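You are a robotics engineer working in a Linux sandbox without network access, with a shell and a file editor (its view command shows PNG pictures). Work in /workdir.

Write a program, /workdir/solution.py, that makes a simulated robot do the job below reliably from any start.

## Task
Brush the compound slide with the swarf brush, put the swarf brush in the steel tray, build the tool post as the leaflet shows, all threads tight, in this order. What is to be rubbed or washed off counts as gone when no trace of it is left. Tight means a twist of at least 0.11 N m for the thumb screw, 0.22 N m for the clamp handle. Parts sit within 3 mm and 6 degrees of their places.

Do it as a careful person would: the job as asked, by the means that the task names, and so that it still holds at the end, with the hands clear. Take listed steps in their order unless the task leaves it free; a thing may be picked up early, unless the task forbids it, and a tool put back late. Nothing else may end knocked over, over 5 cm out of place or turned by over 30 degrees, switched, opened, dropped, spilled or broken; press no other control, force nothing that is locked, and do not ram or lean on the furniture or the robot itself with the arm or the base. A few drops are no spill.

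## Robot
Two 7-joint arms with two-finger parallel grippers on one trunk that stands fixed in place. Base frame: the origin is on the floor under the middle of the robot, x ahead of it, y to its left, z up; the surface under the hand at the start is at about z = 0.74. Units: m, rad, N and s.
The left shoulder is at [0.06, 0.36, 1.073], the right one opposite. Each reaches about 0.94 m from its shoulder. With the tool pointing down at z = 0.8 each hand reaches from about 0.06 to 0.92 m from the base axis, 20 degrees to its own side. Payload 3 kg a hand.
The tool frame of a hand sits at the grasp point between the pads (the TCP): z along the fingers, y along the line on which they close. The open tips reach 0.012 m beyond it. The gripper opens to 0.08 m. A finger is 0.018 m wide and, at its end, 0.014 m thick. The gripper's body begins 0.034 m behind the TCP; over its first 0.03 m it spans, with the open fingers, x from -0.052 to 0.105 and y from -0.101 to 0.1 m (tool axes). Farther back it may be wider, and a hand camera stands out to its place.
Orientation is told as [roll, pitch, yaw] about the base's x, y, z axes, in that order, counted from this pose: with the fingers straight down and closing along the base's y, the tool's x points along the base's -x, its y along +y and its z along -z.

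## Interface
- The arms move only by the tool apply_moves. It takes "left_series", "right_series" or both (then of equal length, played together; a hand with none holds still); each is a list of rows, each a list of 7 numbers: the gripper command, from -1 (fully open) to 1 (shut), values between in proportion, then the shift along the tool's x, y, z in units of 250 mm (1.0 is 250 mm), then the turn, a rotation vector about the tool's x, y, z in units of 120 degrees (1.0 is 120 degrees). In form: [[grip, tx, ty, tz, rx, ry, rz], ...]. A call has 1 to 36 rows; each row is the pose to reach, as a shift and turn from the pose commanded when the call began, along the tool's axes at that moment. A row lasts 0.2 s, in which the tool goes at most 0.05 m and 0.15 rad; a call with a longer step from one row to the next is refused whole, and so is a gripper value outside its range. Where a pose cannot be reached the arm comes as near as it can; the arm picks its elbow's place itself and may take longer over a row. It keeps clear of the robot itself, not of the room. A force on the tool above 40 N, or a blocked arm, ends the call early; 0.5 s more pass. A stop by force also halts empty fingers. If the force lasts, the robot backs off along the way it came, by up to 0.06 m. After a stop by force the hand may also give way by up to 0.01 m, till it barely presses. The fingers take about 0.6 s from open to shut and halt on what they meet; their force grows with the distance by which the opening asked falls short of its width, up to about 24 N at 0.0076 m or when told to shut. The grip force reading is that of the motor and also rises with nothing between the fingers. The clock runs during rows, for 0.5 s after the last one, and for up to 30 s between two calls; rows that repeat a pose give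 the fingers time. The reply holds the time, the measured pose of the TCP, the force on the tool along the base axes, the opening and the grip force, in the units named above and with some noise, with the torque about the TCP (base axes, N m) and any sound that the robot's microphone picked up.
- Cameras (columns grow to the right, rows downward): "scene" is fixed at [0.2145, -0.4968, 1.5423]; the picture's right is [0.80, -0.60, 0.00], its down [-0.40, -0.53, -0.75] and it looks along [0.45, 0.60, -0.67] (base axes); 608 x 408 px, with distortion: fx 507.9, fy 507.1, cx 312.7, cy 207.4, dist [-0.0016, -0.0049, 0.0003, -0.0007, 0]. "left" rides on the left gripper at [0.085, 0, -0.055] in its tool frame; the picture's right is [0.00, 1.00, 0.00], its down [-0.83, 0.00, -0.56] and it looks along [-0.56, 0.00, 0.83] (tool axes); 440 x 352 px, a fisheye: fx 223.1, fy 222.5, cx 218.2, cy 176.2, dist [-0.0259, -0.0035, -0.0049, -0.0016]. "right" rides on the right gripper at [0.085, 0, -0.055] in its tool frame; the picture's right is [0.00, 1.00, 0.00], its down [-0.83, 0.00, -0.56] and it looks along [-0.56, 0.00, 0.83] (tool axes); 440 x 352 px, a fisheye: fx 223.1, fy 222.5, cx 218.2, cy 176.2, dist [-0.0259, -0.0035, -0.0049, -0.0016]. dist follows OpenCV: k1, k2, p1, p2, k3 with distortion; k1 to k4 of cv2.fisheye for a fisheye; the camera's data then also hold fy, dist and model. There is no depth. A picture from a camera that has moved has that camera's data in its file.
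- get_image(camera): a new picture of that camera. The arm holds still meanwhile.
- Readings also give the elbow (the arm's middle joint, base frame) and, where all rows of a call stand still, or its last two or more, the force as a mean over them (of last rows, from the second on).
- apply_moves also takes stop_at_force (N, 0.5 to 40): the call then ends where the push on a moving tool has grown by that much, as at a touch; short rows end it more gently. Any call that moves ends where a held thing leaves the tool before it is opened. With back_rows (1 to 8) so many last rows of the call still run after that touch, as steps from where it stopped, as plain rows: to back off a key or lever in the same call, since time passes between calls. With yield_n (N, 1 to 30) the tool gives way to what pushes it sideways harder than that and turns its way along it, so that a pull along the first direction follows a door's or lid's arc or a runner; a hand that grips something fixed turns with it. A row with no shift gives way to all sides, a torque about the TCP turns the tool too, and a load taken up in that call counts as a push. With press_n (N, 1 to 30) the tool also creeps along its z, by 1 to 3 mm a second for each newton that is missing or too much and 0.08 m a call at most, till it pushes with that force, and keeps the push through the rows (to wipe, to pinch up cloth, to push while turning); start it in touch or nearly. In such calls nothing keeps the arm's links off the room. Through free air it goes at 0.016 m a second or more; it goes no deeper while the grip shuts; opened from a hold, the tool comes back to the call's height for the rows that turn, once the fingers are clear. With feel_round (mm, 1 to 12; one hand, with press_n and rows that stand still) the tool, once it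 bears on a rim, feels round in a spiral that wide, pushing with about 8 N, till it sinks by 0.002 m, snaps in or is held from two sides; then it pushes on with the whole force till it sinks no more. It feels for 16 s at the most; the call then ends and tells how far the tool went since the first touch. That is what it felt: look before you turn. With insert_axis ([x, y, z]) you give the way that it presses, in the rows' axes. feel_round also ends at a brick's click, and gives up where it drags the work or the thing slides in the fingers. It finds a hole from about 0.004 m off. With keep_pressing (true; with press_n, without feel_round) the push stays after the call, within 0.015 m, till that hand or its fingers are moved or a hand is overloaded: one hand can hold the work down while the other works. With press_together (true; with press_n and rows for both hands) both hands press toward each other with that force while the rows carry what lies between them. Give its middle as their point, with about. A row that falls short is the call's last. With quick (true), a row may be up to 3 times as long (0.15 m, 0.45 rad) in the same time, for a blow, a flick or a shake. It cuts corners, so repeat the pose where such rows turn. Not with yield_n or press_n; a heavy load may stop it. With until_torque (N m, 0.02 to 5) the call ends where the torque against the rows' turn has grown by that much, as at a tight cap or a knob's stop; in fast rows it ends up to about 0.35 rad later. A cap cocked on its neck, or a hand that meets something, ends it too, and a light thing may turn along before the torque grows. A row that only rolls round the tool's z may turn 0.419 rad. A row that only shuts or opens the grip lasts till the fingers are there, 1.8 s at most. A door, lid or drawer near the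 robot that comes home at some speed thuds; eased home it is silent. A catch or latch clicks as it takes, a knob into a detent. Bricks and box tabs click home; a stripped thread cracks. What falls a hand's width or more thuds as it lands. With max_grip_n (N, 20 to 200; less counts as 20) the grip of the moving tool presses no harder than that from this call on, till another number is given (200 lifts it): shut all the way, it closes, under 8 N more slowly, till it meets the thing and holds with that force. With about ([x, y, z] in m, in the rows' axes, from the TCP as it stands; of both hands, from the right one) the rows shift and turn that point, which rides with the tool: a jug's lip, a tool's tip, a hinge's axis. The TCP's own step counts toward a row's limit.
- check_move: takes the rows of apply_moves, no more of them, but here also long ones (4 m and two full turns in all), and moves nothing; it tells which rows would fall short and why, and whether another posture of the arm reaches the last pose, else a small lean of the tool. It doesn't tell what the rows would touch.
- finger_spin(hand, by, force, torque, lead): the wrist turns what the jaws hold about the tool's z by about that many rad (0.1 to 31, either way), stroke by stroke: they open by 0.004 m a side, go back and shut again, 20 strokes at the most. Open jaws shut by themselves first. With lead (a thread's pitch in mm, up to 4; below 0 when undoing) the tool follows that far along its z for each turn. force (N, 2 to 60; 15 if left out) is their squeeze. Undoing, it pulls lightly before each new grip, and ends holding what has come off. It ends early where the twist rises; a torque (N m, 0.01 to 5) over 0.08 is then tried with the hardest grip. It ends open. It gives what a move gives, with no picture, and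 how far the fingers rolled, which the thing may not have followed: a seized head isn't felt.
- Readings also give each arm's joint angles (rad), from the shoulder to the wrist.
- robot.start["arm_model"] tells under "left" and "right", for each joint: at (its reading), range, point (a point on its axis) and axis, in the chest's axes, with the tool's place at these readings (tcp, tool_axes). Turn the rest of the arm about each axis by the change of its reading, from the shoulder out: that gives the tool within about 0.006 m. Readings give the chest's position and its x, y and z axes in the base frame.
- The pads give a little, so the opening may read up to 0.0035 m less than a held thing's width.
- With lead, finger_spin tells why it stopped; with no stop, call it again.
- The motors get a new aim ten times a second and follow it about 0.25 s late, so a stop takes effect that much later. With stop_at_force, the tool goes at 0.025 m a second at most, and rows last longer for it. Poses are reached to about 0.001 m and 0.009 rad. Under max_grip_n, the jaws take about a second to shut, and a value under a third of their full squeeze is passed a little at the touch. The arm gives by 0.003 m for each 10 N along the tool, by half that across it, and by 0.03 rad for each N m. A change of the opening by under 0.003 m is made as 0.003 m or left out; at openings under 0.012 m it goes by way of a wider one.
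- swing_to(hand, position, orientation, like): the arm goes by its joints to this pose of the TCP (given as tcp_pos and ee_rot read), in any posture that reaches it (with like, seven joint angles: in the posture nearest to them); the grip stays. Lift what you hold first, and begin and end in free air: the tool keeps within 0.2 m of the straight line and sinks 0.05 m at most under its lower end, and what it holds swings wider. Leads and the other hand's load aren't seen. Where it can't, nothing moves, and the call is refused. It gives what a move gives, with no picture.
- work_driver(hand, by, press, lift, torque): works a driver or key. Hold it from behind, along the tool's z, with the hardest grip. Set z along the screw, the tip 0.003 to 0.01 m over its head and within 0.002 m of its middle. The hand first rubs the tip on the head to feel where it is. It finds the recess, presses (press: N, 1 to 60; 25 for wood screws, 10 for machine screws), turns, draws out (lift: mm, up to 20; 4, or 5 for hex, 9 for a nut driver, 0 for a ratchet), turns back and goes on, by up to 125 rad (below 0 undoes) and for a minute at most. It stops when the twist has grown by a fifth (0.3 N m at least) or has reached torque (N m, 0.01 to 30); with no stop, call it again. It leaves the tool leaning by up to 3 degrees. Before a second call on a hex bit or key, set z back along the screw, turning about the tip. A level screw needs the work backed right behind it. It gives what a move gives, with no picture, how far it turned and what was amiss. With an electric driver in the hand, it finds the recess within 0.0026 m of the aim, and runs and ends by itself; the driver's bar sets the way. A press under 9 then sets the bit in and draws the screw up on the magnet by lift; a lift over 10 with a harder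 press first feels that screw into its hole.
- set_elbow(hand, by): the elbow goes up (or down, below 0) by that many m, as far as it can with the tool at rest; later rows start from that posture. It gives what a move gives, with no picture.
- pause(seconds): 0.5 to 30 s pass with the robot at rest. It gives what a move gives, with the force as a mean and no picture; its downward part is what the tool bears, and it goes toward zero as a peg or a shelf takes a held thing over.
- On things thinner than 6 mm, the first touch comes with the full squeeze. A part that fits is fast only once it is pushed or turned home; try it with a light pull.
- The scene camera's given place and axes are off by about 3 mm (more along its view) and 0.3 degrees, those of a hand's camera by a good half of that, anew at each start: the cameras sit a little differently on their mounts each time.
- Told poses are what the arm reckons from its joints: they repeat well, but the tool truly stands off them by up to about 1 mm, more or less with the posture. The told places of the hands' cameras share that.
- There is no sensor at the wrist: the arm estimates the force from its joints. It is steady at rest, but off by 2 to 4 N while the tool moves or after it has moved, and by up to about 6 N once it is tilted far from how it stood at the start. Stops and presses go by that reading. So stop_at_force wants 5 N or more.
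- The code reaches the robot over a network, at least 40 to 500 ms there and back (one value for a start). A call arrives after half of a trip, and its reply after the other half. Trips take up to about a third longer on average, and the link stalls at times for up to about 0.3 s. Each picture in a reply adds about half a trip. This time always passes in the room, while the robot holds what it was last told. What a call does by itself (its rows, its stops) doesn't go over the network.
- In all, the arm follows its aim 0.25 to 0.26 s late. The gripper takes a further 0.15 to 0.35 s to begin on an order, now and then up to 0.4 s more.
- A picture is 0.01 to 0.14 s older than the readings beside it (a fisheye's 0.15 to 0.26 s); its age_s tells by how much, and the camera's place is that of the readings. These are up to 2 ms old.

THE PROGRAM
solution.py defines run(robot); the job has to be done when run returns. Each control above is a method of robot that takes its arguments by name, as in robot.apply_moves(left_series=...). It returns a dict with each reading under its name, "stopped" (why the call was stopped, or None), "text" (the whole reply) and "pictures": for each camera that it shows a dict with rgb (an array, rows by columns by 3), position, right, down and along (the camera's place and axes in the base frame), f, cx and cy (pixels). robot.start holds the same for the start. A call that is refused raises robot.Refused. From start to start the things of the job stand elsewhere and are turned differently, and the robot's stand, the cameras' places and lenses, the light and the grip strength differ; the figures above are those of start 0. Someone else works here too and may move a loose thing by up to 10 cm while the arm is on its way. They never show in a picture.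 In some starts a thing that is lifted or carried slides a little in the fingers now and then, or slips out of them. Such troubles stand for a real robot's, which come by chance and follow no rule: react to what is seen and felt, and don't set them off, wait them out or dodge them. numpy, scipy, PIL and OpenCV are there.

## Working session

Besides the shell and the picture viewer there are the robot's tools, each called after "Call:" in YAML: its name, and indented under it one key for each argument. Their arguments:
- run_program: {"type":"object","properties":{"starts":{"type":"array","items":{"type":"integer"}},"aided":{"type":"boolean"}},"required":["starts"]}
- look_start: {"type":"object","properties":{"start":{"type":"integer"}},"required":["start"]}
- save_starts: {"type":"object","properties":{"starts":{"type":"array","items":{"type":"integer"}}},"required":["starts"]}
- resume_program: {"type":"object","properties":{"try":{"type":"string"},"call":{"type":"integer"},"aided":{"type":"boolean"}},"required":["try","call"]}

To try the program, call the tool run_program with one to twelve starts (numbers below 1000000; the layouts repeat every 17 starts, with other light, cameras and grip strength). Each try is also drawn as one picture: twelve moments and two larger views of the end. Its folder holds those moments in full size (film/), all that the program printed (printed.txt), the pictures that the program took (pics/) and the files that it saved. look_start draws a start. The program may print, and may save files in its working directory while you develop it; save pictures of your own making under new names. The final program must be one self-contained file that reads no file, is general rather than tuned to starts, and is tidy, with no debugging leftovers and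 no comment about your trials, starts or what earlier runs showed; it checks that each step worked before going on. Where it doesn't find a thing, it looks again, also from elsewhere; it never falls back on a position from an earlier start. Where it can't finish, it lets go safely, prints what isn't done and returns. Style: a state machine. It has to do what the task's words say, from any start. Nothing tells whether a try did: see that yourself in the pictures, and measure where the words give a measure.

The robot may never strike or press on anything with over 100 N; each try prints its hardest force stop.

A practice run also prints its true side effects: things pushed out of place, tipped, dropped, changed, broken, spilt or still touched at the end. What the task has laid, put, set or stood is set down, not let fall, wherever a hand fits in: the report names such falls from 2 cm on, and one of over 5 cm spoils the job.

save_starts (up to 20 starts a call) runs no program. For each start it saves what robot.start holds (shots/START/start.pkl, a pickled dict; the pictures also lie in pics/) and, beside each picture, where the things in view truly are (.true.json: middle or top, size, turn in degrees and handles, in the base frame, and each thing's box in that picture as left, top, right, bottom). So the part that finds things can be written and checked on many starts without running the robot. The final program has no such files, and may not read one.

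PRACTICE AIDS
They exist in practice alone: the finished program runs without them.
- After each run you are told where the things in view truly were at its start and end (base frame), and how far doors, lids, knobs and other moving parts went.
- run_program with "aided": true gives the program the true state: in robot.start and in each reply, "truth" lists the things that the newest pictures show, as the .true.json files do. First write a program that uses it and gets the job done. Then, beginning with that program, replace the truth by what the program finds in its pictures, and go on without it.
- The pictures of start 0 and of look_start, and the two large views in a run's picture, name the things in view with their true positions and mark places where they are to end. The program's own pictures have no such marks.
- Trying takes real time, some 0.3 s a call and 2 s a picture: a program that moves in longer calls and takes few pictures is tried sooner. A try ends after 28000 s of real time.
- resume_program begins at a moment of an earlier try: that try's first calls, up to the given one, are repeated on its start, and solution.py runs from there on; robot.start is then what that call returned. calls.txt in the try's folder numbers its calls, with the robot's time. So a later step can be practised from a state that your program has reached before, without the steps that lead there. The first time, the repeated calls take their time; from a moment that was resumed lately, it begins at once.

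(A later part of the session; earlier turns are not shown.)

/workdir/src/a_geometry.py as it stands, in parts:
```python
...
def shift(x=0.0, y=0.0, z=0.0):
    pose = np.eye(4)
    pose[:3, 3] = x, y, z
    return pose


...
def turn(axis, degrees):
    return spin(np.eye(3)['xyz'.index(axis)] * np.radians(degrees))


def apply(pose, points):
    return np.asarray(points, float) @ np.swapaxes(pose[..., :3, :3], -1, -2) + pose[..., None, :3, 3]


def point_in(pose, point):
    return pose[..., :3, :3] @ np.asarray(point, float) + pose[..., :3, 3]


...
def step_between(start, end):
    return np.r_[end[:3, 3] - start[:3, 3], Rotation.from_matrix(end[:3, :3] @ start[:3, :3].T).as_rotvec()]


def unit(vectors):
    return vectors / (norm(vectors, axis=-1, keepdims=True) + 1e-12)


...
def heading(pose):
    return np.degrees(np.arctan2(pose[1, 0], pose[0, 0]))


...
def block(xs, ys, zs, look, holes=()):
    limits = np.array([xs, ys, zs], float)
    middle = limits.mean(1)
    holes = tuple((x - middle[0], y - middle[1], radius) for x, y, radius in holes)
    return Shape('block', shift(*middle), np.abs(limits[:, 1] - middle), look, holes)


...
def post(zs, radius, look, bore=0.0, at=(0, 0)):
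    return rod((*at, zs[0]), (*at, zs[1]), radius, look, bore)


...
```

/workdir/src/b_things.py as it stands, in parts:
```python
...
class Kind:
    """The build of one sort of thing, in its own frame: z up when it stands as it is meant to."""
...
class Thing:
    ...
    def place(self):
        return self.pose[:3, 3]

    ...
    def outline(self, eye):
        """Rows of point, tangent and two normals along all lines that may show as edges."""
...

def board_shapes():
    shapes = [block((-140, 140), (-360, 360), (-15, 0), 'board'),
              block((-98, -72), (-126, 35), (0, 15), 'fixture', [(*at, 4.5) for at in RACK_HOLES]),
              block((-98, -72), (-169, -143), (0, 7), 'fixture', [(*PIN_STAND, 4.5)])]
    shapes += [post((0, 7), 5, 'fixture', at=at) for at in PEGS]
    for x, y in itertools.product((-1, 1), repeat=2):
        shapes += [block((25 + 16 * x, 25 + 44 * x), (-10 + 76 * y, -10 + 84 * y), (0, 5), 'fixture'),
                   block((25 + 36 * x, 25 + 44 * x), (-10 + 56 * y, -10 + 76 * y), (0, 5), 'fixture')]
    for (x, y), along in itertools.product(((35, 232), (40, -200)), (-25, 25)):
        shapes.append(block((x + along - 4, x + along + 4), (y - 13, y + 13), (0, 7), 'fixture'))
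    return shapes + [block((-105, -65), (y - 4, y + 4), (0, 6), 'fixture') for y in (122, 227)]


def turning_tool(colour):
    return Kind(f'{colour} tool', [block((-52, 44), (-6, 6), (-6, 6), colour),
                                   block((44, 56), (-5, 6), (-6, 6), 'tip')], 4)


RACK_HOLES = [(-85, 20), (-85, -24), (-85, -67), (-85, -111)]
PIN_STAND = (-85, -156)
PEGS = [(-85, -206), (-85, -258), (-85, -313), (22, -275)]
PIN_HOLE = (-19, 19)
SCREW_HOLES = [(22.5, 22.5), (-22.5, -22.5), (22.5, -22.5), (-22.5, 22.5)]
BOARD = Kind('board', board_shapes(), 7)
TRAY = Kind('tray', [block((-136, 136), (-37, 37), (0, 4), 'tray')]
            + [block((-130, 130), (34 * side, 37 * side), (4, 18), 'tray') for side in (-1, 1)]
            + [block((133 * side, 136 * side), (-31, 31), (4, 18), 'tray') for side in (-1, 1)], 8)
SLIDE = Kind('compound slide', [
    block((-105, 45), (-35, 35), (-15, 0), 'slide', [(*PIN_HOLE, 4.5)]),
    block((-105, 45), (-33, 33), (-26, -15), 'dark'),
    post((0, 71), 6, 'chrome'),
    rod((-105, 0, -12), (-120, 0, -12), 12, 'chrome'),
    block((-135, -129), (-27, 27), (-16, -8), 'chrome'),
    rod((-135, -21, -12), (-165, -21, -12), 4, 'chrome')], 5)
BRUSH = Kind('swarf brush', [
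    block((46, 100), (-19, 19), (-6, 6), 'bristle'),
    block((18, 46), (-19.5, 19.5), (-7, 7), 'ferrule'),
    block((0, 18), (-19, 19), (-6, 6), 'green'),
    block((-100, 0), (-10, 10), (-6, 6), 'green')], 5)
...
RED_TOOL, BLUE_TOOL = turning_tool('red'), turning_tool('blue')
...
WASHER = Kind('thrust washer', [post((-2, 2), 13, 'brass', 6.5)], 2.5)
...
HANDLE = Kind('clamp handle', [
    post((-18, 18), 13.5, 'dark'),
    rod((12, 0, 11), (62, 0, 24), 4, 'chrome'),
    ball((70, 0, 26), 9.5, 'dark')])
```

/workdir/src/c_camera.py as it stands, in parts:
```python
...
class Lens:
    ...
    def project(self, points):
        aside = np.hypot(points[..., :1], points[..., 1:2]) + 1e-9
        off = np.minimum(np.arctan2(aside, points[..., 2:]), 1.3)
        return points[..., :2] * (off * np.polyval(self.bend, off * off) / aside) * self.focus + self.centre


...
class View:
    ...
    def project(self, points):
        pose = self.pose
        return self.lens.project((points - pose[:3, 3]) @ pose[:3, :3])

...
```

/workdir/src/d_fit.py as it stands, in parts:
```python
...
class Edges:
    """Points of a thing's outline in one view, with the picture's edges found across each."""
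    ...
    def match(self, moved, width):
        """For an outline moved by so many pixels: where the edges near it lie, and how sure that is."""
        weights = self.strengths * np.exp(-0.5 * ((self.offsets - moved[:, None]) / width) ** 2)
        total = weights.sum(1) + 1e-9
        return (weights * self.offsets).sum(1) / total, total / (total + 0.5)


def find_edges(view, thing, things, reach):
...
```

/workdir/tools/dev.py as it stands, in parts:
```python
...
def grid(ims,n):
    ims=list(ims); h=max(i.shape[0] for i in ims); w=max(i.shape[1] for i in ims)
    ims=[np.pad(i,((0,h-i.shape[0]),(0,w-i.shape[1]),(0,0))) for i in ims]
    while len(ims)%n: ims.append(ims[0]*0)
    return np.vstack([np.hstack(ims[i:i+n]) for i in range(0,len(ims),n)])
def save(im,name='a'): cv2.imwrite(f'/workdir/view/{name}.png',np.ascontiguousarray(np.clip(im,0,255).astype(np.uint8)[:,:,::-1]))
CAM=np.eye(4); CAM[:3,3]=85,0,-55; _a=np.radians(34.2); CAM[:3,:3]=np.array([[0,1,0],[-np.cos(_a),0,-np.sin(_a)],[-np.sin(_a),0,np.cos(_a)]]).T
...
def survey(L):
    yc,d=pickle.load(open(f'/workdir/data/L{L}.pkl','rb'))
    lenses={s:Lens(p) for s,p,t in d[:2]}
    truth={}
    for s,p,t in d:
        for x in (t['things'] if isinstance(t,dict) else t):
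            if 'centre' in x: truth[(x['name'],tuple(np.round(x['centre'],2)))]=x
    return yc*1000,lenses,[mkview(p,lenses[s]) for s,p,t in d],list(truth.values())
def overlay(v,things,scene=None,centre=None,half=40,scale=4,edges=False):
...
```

View /workdir/view/a.png

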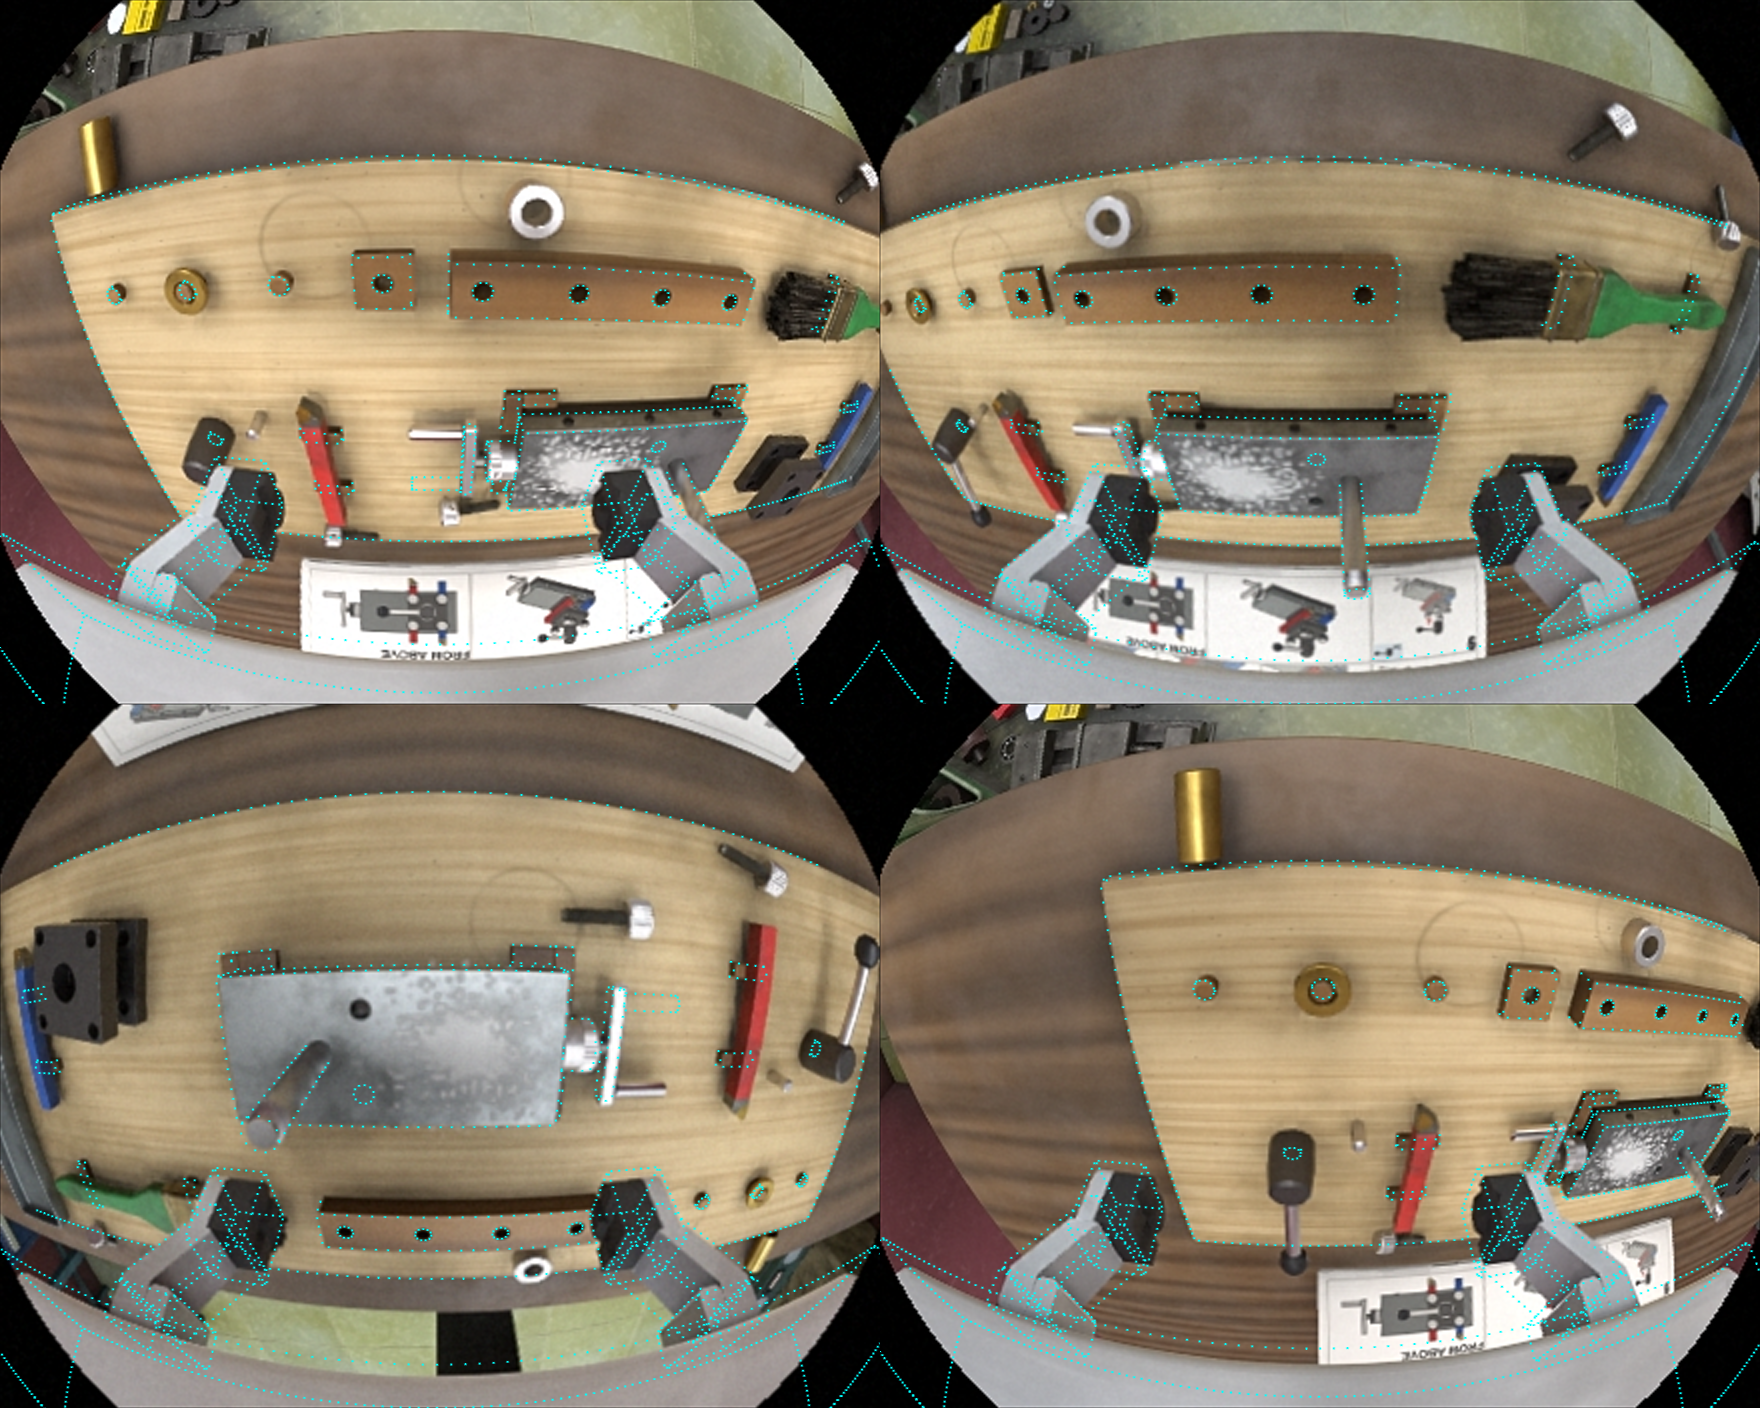

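```bash
cd /workdir; sed -i 's/PIN_HOLE = (-19, 19)/PIN_HOLE = (-19, -19)/; s/rod((-135, -21, -12), (-165, -21, -12), 4/rod((-135, 21, -12), (-165, 21, -12), 4/' src/b_things.py
cat >> tools/dev.py <<'EOF'
from scipy.spatial import cKDTree
def shapefit(build,p,cases,reach=3,sigma=1.5,pose_slack=None):
    """one GN step on the dict of params p; cases = [(thing, views, scene)]; poses are marginalised"""
    names=list(p); K=build(p); Ks=[build({**p,n:p[n]+1e-3}) for n in names]
    H=np.eye(len(names))/sigma**2; b=np.zeros(len(names))
    for thing,views,scene in cases:
        thing.kind=K; A=[];E=[]
        for v in views:
            e=find_edges(v,thing,scene,reach)
            if not len(e.points): continue
            o=thing.outline(v.eye)[:,0]; idx=cKDTree(o).query(e.points)[1]; J=[]
            for k in Ks:
                o2=Thing(k,thing.pose).outline(v.eye)[:,0]
                J.append(np.sum((o2-o)[idx]*e.slopes,1)/1e-3 if len(o2)==len(o) else np.zeros(len(idx)))
            J=np.array(J).T; J[np.abs(J)>20]=0
            A.append(np.c_[J,e.slopes,np.cross(e.points-thing.place,e.slopes)]); E.append(e)
        if not A: continue
        A=np.concatenate(A); e=Edges(*(np.concatenate([getattr(x,n) for x in E]) for n in Edges.__annotations__))
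        t,s=e.match(np.zeros(len(A)),reach*0.45); W=A.T*s/4; h=W@A; g=W@t; n=len(names)
        h[n:,n:]+=np.diag(1/(LEVEL if pose_slack is None else pose_slack)**2); S=h[:n,n:]@inv(h[n:,n:]); H+=h[:n,:n]-S@h[n:,:n]; b+=g[:n]-S@g[n:]
    d=np.linalg.solve(H,b); return {n:p[n]+x for n,x in zip(names,d)},np.sqrt(np.diag(inv(H)))
def show(p): print({k:round(float(v),1) for k,v in p.items()})
EOF
cat > /tmp/t2.py <<'EOF'
exec(open('/workdir/tools/dev.py').read())
def bb(p):
    X=p['X']
    s=[block((-140,140),(-360,p['by']),(-15,0),'board'),
       block((X-p['rw'],X+p['rw']),(p['r0'],p['r1']),(0,p['rh']),'fixture',[(X,p[f'h{i}'],p['hr']) for i in range(4)]),
       block((X-p['pw'],X+p['pw']),(p['py']-p['pw'],p['py']+p['pw']),(0,p['ph']),'fixture',[(X,p['py'],p['pr'])])]
    s+=[post((0,p[f'gh{i}']),p[f'gr{i}'],'fixture',at=(X if i<3 else p['gx'],p[f'g{i}'])) for i in range(4)]
    for x,y in itertools.product((-1,1),repeat=2):
        s+=[block((25+p['n0']*x,25+p['n1']*x),(p['ny']+p['n2']*y,p['ny']+p['n3']*y),(0,p['nh']),'fixture'),block((25+p['n4']*x,25+p['n1']*x),(p['ny']+p['n5']*y,p['ny']+p['n2']*y),(0,p['nh']),'fixture')]
    for (x,y),a in itertools.product(((p['bx'],p['bY']),(p['rx'],p['rY'])),(-p['ra'],p['ra'])):
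        s.append(block((x+a-p['rt'],x+a+p['rt']),(y-p['rl'],y+p['rl']),(0,p['rz']),'fixture'))
    return Kind('board',s+[block((X-p['uw'],X+p['uw']),(y-4,y+4),(0,p['uh']),'fixture') for y in (p['u0'],p['u1'])],7)
def sb(p):
    return Kind('slide',[block((p['x0'],p['x1']),(-p['w'],p['w']),(p['z0'],0),'slide',[(p['hx'],p['hy'],p['hr'])]),
    block((p['x2'],p['x3']),(-p['w2'],p['w2']),(-26,p['z0']),'dark'),post((0,p['sh']),p['sr'],'chrome'),
    rod((p['x0'],0,p['cz']),(p['d1'],0,p['cz']),p['dr'],'chrome'),block((p['c0'],p['c1']),(-p['cw'],p['cw']),(p['cz']-p['ct'],p['cz']+p['ct']),'chrome'),
    rod((p['c0'],p['ky'],p['cz']),(p['k1'],p['ky'],p['cz']),p['kr'],'chrome')],5)
P=dict(X=-85,by=360,rw=13,r0=-126,r1=35,rh=15,h0=20,h1=-24,h2=-67,h3=-111,hr=4.5,pw=13,py=-156,ph=7,pr=4.5,gx=22,g0=-206,g1=-258,g2=-313,g3=-275,n0=16,n1=44,n2=76,n3=84,n4=36,n5=56,ny=-10,nh=5,bx=35,bY=232,rx=40,rY=-200,ra=25,rt=4,rl=13,rz=7,uw=20,uh=6,u0=122,u1=227,**{f'gh{i}':7 for i in range(4)},**{f'gr{i}':5 for i in range(4)})
S=dict(x0=-105,x1=45,w=35,z0=-15,hx=-19,hy=-19,hr=4.5,x2=-105,x3=45,w2=33,sh=71,sr=6,cz=-12,d1=-120,dr=12,c0=-135,c1=-129,cw=27,ct=4,ky=21,k1=-165,kr=4)
P={k:v+0.013 for k,v in P.items()}; S={k:v+0.013 for k,v in S.items()}
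D=[]
for L in range(2,17):
    yc,lenses,views,truth=survey(L)
    slide=Thing(SLIDE,shift(770,yc+20,781)@turn('z',90) if L!=6 else shift(785+61*np.cos(np.radians(35)),97+61*np.sin(np.radians(35)),781)@turn('z',35))
    T={x['name']:np.array(x['centre'])*1000 for x in truth}
    oth=[Thing(TRAY,shift(745,yc+322,755)),Thing(BRUSH,shift(660,yc+155,768)@turn('z',-90)),Thing(BLUE_TOOL,shift(780,yc+232,768)),Thing(RED_TOOL,shift(785,yc-200,768)@turn('z',180)),Thing(WASHER,shift(660,yc-258,764))]
    if L not in(7,11,13,15): oth.append(Thing(HANDLE,shift(767,yc-275,773)))
    D.append((L,yc,lenses,views,Thing(BOARD,shift(745,yc,755)),slide,oth))
for it in range(5):
    for L,yc,lenses,views,board,slide,oth in D:
        q=fit({board:LEVEL,slide:LEVEL,**{l:MOUNT*1.5 for l in lenses.values()}},views,oth,(8,5,3,2) if it==0 else (2,))
        if it==4: print(L,round(q,2),board.place-[0,yc,0],heading(board.pose).round(2),slide.place-[0,yc,0],heading(slide.pose).round(2),*[step_between(np.eye(4),l.pose)*[1,1,1,57,57,57] for l in lenses.values()])
    P,_=shapefit(bb,P,[(d[4],d[3],[d[4],d[5]]+d[6]) for d in D[it%2::2]],3 if it<3 else 2); S,_=shapefit(sb,S,[(d[5],d[3],[d[4],d[5]]) for d in D[it%2::2]],3 if it<3 else 2)
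show(P); show(S)
L,yc,lenses,views,board,slide,oth=D[4]
save(grid([overlay(v,[board,slide],[board,slide]+oth,c,70,4) for v,c in ((views[4],(770,yc,770)),(views[6],(770,yc-40,770)),(views[1],(660,yc-160,760)),(views[8],(770,yc+40,770)),(views[9],(780,yc-230,760)),(views[0],(720,yc+220,760)))],3))
EOF
time python3 /tmp/t2.py
```

```text
2 0.73 [745.88   0.18 755.01] -0.12 [770.99  19.43 780.99] 89.81 [ 0.63  1.5   2.92 -0.18  0.09  0.16] [ 1.09  1.07 -2.74 -0.19 -0.19  0.03]
3 0.72 [744.87   0.31 755.02] 0.03 [770.    19.56 780.98] 89.95 [-0.62  1.96  0.51 -0.24  0.17 -0.05] [ 1.59  0.68 -0.8  -0.16  0.03  0.06]
4 0.72 [744.58   0.79 755.07] 0.13 [769.89  20.18 780.93] 90.08 [ 1.31  1.15  0.53 -0.01 -0.05  0.15] [ 0.3   0.09 -1.38 -0.12  0.03 -0.27]
5 0.75 [744.49   0.48 754.99] 0.1 [769.68  19.7  781.01] 89.83 [ 0.35  0.68  2.14 -0.11  0.18 -0.46] [ 2.11 -0.56 -2.86 -0.1  -0.03 -0.15]
6 0.72 [744.89   0.84 754.98] 0.08 [833.93  16.79 781.03] 35.35 [-0.35 -0.34  2.24 -0.27  0.29 -0.07] [ 3.53 -0.94  2.02 -0.23 -0.22 -0.18]
7 0.77 [745.44   0.72 755.  ] 0.01 [770.67  19.98 780.98] 89.98 [ 0.89 -1.21 -3.12 -0.03 -0.17  0.08] [ 2.73  0.41 -4.74 -0.14  0.   -0.12]
8 0.77 [745.46   0.43 754.99] -0.03 [770.8   19.49 781.02] 89.8 [-0.08 -1.64  2.25 -0.04  0.2   0.05] [ 1.54 -0.98 -0.97 -0.14 -0.05 -0.09]
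9 0.79 [744.56   0.79 755.01] 0.0 [769.88  20.11 780.98] 89.85 [ 0.38  1.   -2.79 -0.36  0.1  -0.17] [ 1.64 -0.53 -3.83 -0.13  0.13 -0.1 ]
10 0.76 [744.35   0.64 755.01] 0.06 [769.84  20.05 780.99] 89.9 [ 1.1   1.57 -0.98 -0.27  0.27 -0.1 ] [ 2.4  -1.37  0.1  -0.17  0.06 -0.02]
11 0.71 [744.6    0.86 755.03] 0.0 [769.57  20.21 780.97] 90.07 [ 0.53  1.45  0.18 -0.09 -0.06  0.07] [ 2.26 -0.47 -0.53 -0.17  0.09 -0.05]
12 0.75 [744.17   0.36 755.05] 0.04 [769.5   19.79 780.95] 89.77 [-0.67  2.13 -3.19 -0.23  0.03 -0.05] [ 0.33 -0.79  2.78 -0.24 -0.13 -0.15]
13 0.76 [745.02  -0.45 755.  ] -0.07 [770.16  18.67 781.  ] 89.83 [-1.42  0.51 -0.46 -0.13  0.06  0.18] [ 3.82 -0.05  1.61 -0.15 -0.05  0.04]
14 0.75 [745.07   0.17 754.99] -0.04 [770.47  19.41 781.01] 89.91 [-0.21  0.43  2.43 -0.04  0.15 -0.07] [ 3.    0.63 -1.73  0.03 -0.13 -0.15]
15 0.74 [744.25   0.28 755.02] 0.04 [769.59  19.52 780.97] 89.96 [-0.46  0.99 -2.42 -0.17  0.07 -0.02] [ 3.44  1.12 -1.85 -0.17  0.31 -0.19]
16 0.75 [744.51   0.64 755.  ] -0.01 [769.98  19.61 781.  ] 89.78 [ 0.59  0.63 -0.37 -0.15 -0.02 -0.13] [ 2.75  0.54  1.04 -0.34 -0.1  -0.03]
{'X': -85.2, 'by': 358.1, 'rw': 14.1, 'r0': -125.6, 'r1': 34.3, 'rh': 15.7, 'h0': 20.3, 'h1': -23.6, 'h2': -67.6, 'h3': -111.7, 'hr': 4.1, 'pw': 14.0, 'py': -155.6, 'ph': 7.7, 'pr': 4.2, 'gx': 21.1, 'g0': -205.6, 'g1': -258.0, 'g2': -312.6, 'g3': -275.3, 'n0': 14.1, 'n1': 44.0, 'n2': 73.7, 'n3': 83.8, 'n4': 33.5, 'n5': 53.9, 'ny': -10.6, 'nh': 5.5, 'bx': 35.1, 'bY': 231.1, 'rx': 40.2, 'rY': -200.7, 'ra': 25.1, 'rt': 3.7, 'rl': 13.1, 'rz': 6.3, 'uw': 20.5, 'uh': 5.3, 'u0': 121.9, 'u1': 227.0, 'gh0': 8.0, 'gh1': 7.0, 'gh2': 8.0, 'gh3': 9.1, 'gr0': 5.2, 'gr1': 5.0, 'gr2': 5.1, 'gr3': 5.7}
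{'x0': -105.0, 'x1': 44.8, 'w': 34.8, 'z0': -12.1, 'hx': -19.0, 'hy': -19.0, 'hr': 4.2, 'x2': -104.7, 'x3': 44.7, 'w2': 31.6, 'sh': 70.3, 'sr': 5.8, 'cz': -11.8, 'd1': -121.4, 'dr': 11.8, 'c0': -134.9, 'c1': -128.8, 'cw': 28.8, 'ct': 4.5, 'ky': 22.3, 'k1': -164.9, 'kr': 2.6}
real	0m34.927s
user	0m52.200s
sys	0m0.788s
```

View /workdir/view/a.png

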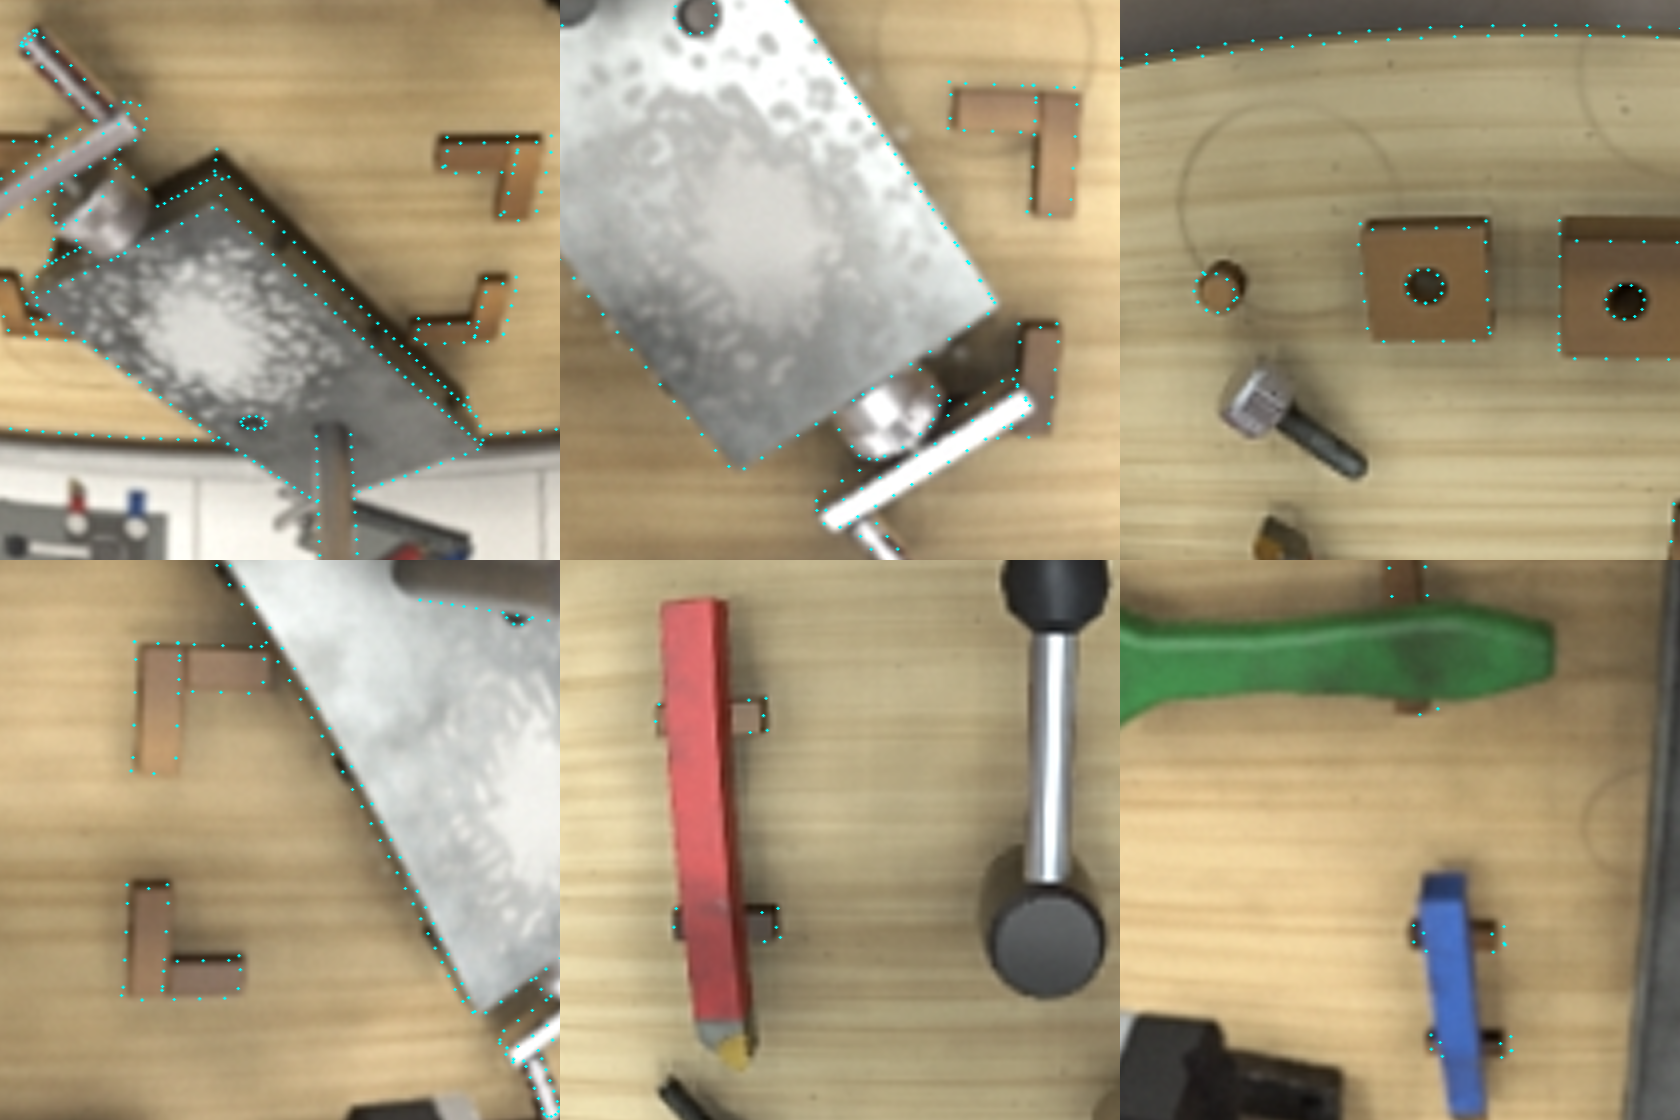

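```bash
cd /workdir; python3 - <<'EOF'
import re
s=open('src/b_things.py').read()
a=s.index("def board_shapes"); b=s.index("def turning_tool")
s=s[:a]+'''def board_shapes():
    shapes = [block((-140, 140), (-360, 360), (-15, 0), 'board'),
              block((-99, -71), (-125.6, 34.4), (0, 15.5), 'fixture', [(*at, 4.1) for at in RACK_HOLES]),
              block((-99, -71), (-169.6, -141.6), (0, 7.5), 'fixture', [(*PIN_STAND, 4.2)]),
              post((0, 9), 5.7, 'fixture', at=HANDLE_PEG)]
    shapes += [post((0, 8), 5.1, 'fixture', at=at) for at in PEGS]
    for x, y in itertools.product((-1, 1), repeat=2):
        shapes += [block((25 + 14 * x, 25 + 44 * x), (-10.3 + 74 * y, -10.3 + 84 * y), (0, 5.5), 'fixture'),
                   block((25 + 34 * x, 25 + 44 * x), (-10.3 + 54 * y, -10.3 + 74 * y), (0, 5.5), 'fixture')]
    for (x, y), along in itertools.product(((35, 231.5), (40, -200.3)), (-25, 25)):
        shapes.append(block((x + along - 4, x + along + 4), (y - 13, y + 13), (0, 7), 'fixture'))
    return shapes + [block((-105.5, -64.5), (y - 4, y + 4), (0, 6), 'fixture') for y in (122, 227)]


'''+s[b:]
s=s.replace("RACK_HOLES = [(-85, 20), (-85, -24), (-85, -67), (-85, -111)]","RACK_HOLES = [(-85, 20.4), (-85, -23.6), (-85, -67.6), (-85, -111.6)]")
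s=s.replace("PIN_STAND = (-85, -156)","PIN_STAND = (-85, -155.6)").replace("PEGS = [(-85, -206), (-85, -258), (-85, -313), (22, -275)]","PEGS = [(-85, -205.6), (-85, -257.8), (-85, -312.6)]\nHANDLE_PEG = (21.3, -275.2)")
a=s.index("SLIDE = "); b=s.index("BRUSH = ")
s=s[:a]+'''SLIDE = Kind('compound slide', [
    block((-105, 45), (-35, 35), (-13, 0), 'slide', [(*PIN_HOLE, 4.2)]),
    block((-105, 45), (-31.5, 31.5), (-26, -13), 'dark'),
    post((0, 70.5), 6, 'chrome'),
    rod((-105, 0, -12), (-121.5, 0, -12), 12, 'chrome'),
    block((-135, -129), (-29, 29), (-16.5, -7.5), 'chrome'),
    rod((-135, 22.3, -12), (-165, 22.3, -12), 4, 'chrome')], 5)
'''+s[b:]
open('src/b_things.py','w').write(s)
EOF
cat >> tools/dev.py <<'EOF'
def staged(L):
    yc,lenses,views,truth=survey(L)
    slide=Thing(SLIDE,shift(770,yc+20,781)@turn('z',90) if L!=6 else shift(834,yc+17,781)@turn('z',35))
    oth=[Thing(TRAY,shift(745,yc+322,755)),Thing(BRUSH,shift(660,yc+155,768)@turn('z',-90)),Thing(BLUE_TOOL,shift(780,yc+232,768)),Thing(RED_TOOL,shift(785,yc-200,768)@turn('z',180)),Thing(WASHER,shift(660,yc-258,764))]
    if L not in(7,11,13,15): oth.append(Thing(HANDLE,shift(767,yc-275,773)))
    board=Thing(BOARD,shift(745,yc,755))
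    fit({board:LEVEL,slide:LEVEL,**{l:MOUNT*1.5 for l in lenses.values()}},views,oth,(8,5,3,2))
    return yc,lenses,views,truth,board,slide,oth
EOF
cat > /tmp/t3.py <<'EOF'
exec(open('/workdir/tools/dev.py').read())
from scipy.optimize import least_squares
rows=[];ims=[]
for L in range(2,17):
    yc,lenses,views,truth,board,slide,oth=staged(L)
    for k,side in enumerate(lenses):
        g=np.array([v.rgb.mean(2) for v in views[k:6:2]]).max(0); out=[]
        for u in (128,310):
            sub=g[205:300,u-40:u+40]; thr=0.5*(np.percentile(sub,8)+np.percentile(sub,60)); lab,n=ndimage.label(ndimage.binary_opening(sub<thr,iterations=3)); m=lab==np.argmax(np.bincount(lab.ravel())[1:])+1
            y,x=ndimage.center_of_mass(m); out+=[x+u-40,y+205]
        rows.append((L,k,lenses[side],np.array(out)))
        if L in(2,9): ims.append(overlay(views[4+k],[],centre=point_in(views[4+k].hand.pose,(0,-42,0)),half=45,scale=5)); ims.append(overlay(views[4+k],[],centre=point_in(views[4+k].hand.pose,(0,42,0)),half=45,scale=5))
def pred(x,l,cal): return l.project(apply(inv(CAM@(l.pose if cal else np.eye(4))),[[x[0],-x[1],x[2]],[x[0],x[1],x[2]]])).ravel()
for cal in(0,1):
    f=lambda x:np.concatenate([pred(x,l,cal)-o for L,k,l,o in rows]); r=least_squares(f,[0,44,0],loss='soft_l1'); e=r.fun.reshape(-1,2,4)
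    print(cal,r.x,'\n mean',np.median(e,0).ravel(),'\n mad',1.48*np.median(np.abs(e-np.median(e,0)),0).ravel())
print(e.reshape(-1,8))
save(grid(ims,4))
EOF
time python3 /tmp/t3.py
```

```text
0 [12.74 37.31 -6.93] 
 mean [ 4.32 -0.79  2.15 -1.53  0.15 -0.53  0.65  0.86] 
 mad [3.52 7.91 1.85 7.73 3.53 4.38 1.17 2.62]
1 [-73.35  82.36  49.39] 
 mean [ 2.73 -1.04  2.44 -0.73 -1.67 -0.8  -1.27  1.23] 
 mad [2.9  5.73 2.39 5.11 2.86 3.42 0.8  1.75]
[[ -2.97  -1.04   2.44 -10.6   -1.67   2.1   -1.82   2.75]
 [ -0.51   0.51   4.05  -0.73  -0.39   1.51   0.18   0.05]
 [  3.02   0.45  -0.95  -0.16  -6.67  -2.37  -3.3    3.37]
 [  2.83   1.31   6.7   -4.09  -6.63  -1.99  -1.35   3.06]
 [  9.36  -7.86   0.88  -0.71   0.98   1.51  -1.17   2.11]
 [  2.73  -7.15   2.64  -9.6   -7.84  -3.2    3.71   0.62]
 [  2.15  -7.05   3.28  -7.35  -3.63 -10.63   2.27  -1.16]
 [  1.1    2.83   0.89   3.13  -1.22   1.7   -1.19   2.67]
 [  4.74  -7.2    0.35   2.72  -4.1   -2.34  -1.27   1.01]
 [  4.11  -7.04   3.49  -2.47  -0.68   0.18  -2.17   0.86]
 [ -1.32   2.3   -0.04   3.59  -0.08  -0.8   -4.4    0.17]
 [  8.57  -7.69  -0.95 -10.15  -2.28 -13.69  -1.42   1.23]
 [  1.16   1.61   3.69  -5.69   0.25   2.54  -1.43   2.77]
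 [  0.78   2.6    4.21  -0.52   0.83   1.53  -1.13   2.88]
 [  4.76  -7.65   0.45   1.78  -3.6   -1.64  -0.47   0.46]]
real	0m6.533s
user	0m11.899s
sys	0m0.167s
```

View /workdir/view/a.png

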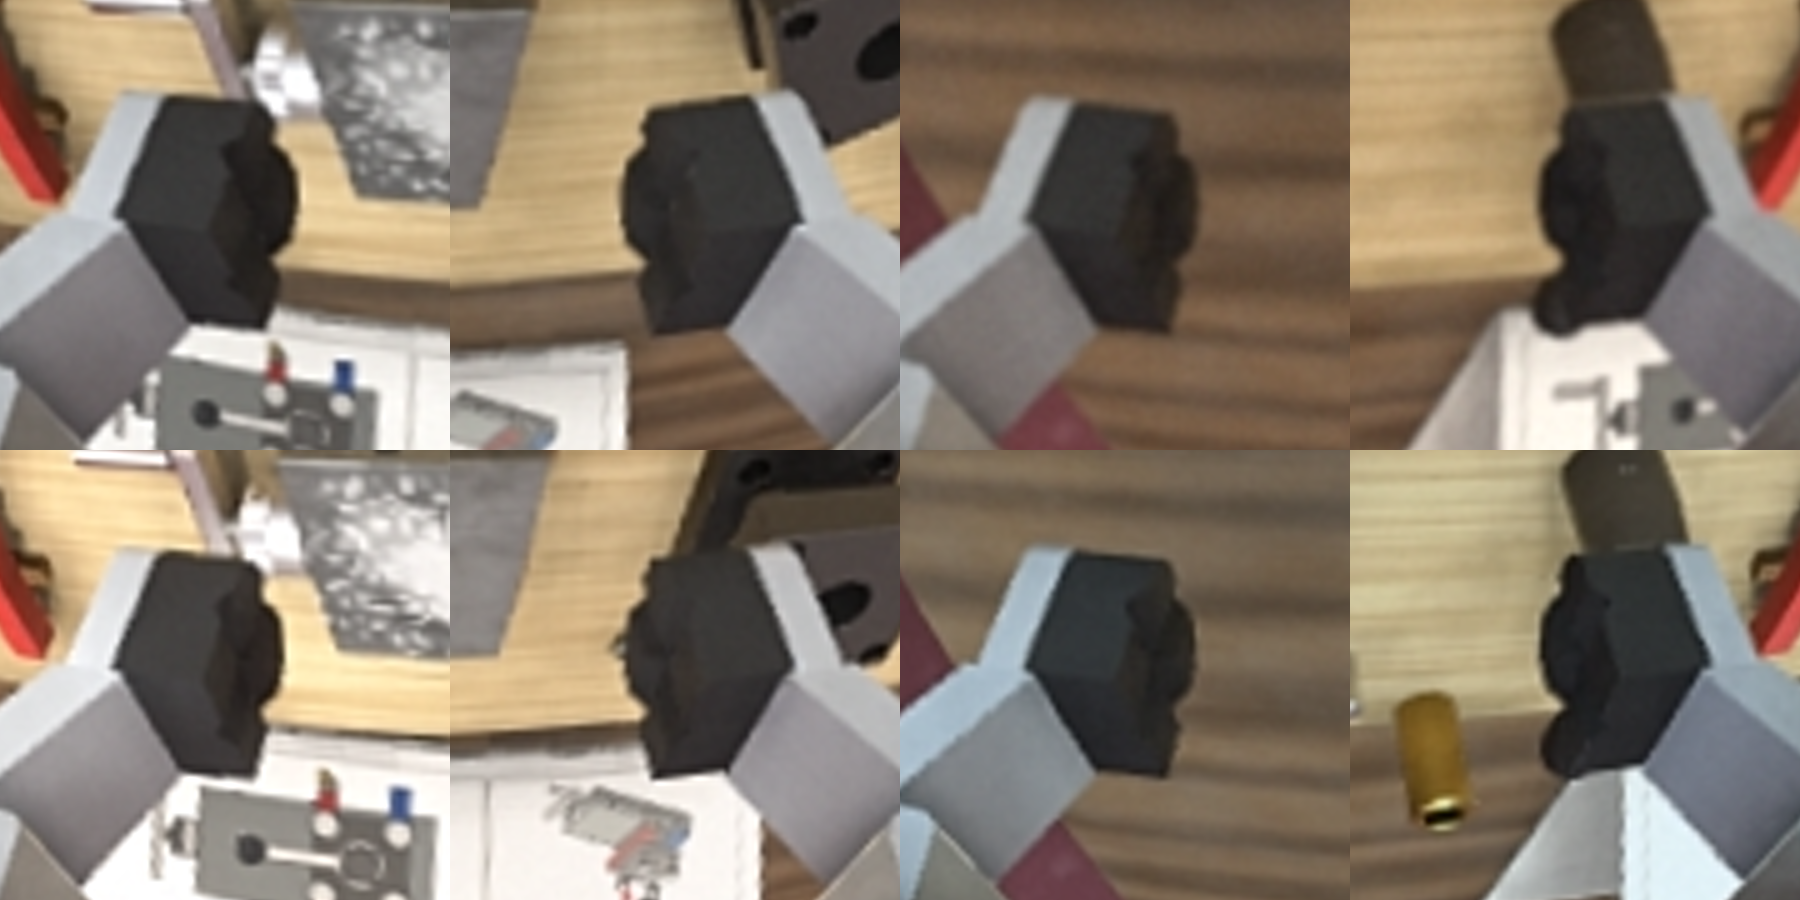

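```bash
cd /workdir; cat > /tmp/t3.py <<'EOF'
exec(open('/workdir/tools/dev.py').read())
def pb(p): return Kind('pads',[block((p['x0'],p['x1']),(s*p['y0'],s*p['y1']),(p['z0'],p['z1']),'dark') for s in(-1,1)],1.5)
P=dict(x0=-8.7,x1=8.7,y0=41,y1=50,z0=-9,z1=9)
cases=[]
for L in range(2,17):
    yc,lenses,views,truth,board,slide,oth=staged(L)
    for v in views:
        v.told=inv(v.hand.pose)@v.told; v.hand=Thing(Kind('none',[]),np.eye(4))
    for k in(0,1): cases.append((Thing(pb(P),np.eye(4)),views[k::2],[]))
for it in range(6): P,_=shapefit(pb,P,cases,4 if it<3 else 2,pose_slack=np.array([.3,.3,.3,1e-4,1e-4,1e-4]))
show(P)
E=[]
for t,vs,_ in cases:
    t.kind=pb(P); q=fit({t:np.array([2,2,2,1e-4,1e-4,1e-4])},vs,[],(4,3,2)); d=unit(-CAM[:3,3]); E.append([t.place[1],t.place@np.cross(d,[0,1,0]),t.place@d])
E=np.array(E).reshape(-1,6); print(E,E.mean(0),E.std(0),sep='\n')
save(grid([overlay(vs[2],[t],centre=(0,s*45,0),half=40,scale=5) for t,vs,_ in cases[:4] for s in(-1,1)],4))
EOF
time python3 /tmp/t3.py
```

```text
{'x0': -13.4, 'x1': 4.8, 'y0': 42.0, 'y1': 51.4, 'z0': -5.8, 'z1': 12.1}
[[ 0.23 -1.88  0.98  1.58 -1.92  0.06]
 [-0.27 -1.65  0.86  1.58 -1.69 -0.06]
 [ 0.12 -0.46 -0.4   1.5  -2.26  0.31]
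 [-0.65 -1.97  0.97  1.67 -2.23  0.7 ]
 [-0.7  -2.37  1.42  1.46 -2.68  0.97]
 [-0.5  -2.03  1.21  1.48 -2.18  0.33]
 [-0.54 -2.19  1.43  1.77 -1.98  0.5 ]
 [-0.27 -1.83  0.74  1.28 -2.01  0.12]
 [-0.02 -2.14  0.98  1.15 -2.26  0.45]
 [-0.14 -1.69  1.19  1.39 -1.67 -0.08]
 [-0.14 -1.61  0.77  1.3  -1.69  0.04]
 [ 0.01 -2.52  1.65  1.29 -1.94  0.  ]
 [ 0.18 -1.95  0.87  1.7  -1.93  0.08]
 [-0.21 -1.61  0.39  1.47 -1.72 -0.34]
 [-0.21 -2.15  1.08  1.51 -1.96 -0.  ]]
[-0.21 -1.87  0.94  1.47 -2.01  0.2 ]
[0.28 0.46 0.47 0.17 0.27 0.33]
real	0m9.064s
user	0m14.401s
sys	0m0.561s
```

View /workdir/view/a.png

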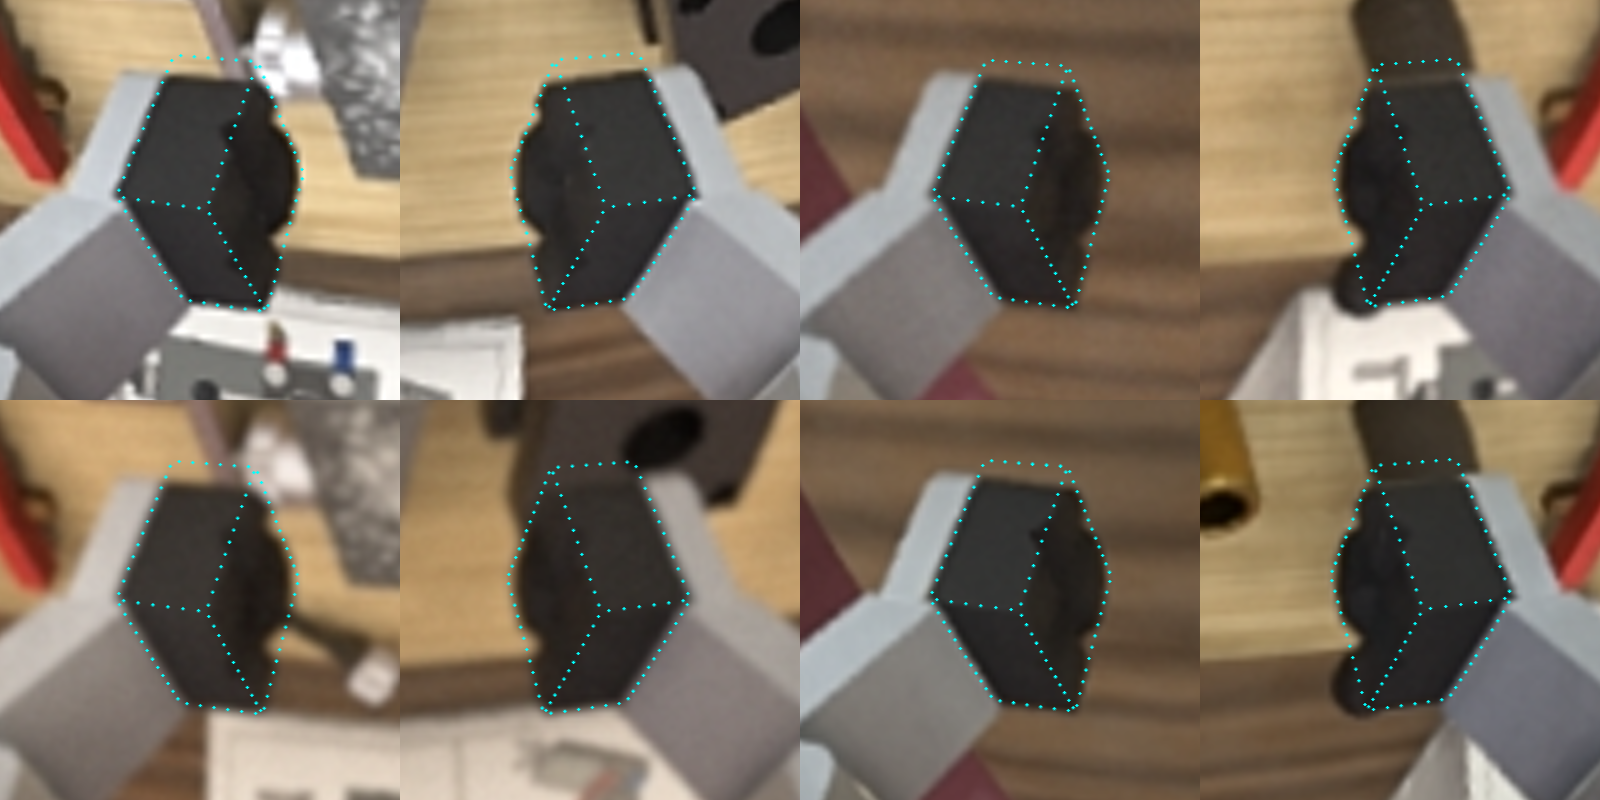

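```bash
cd /workdir; python3 - <<'EOF'
s=open('/tmp/t3.py').read()
s=s.replace("block((p['x0'],p['x1']),(s*p['y0'],s*p['y1'])","block((-p['x'],p['x']),(s*40.3,s*p['y1'])").replace("P=dict(x0=-8.7,x1=8.7,y0=41,y1=50,z0=-9,z1=9)","P=dict(x=8.7,y1=49,z0=-8.5,z1=8.5)")
s=s.replace("for it in range(6): P,_=shapefit(pb,P,cases,4 if it<3 else 2,pose_slack=np.array([.3,.3,.3,1e-4,1e-4,1e-4]))","""for it in range(6):
    for t,vs,_ in cases: t.kind=pb(P); t.pose=np.eye(4); fit({t:np.array([.1,2,.1,1e-4,1e-4,1e-4])},vs,[],(4,2))
    P,_=shapefit(pb,P,cases,4 if it<3 else 2,pose_slack=np.array([.02,.3,.02,1e-4,1e-4,1e-4]))""").replace("print(E,E.mean(0),E.std(0),sep='\\n')","print(E.mean(0),E.std(0),sep='\\n')")
open('/tmp/t3.py','w').write(s)
EOF
python3 /tmp/t3.py
```

```text
{'x': 8.6, 'y1': 49.4, 'z0': -6.2, 'z1': 9.4}
[-0.16  0.08  0.81  1.49 -0.1   0.08]
[0.28 0.47 0.46 0.17 0.27 0.32]
```

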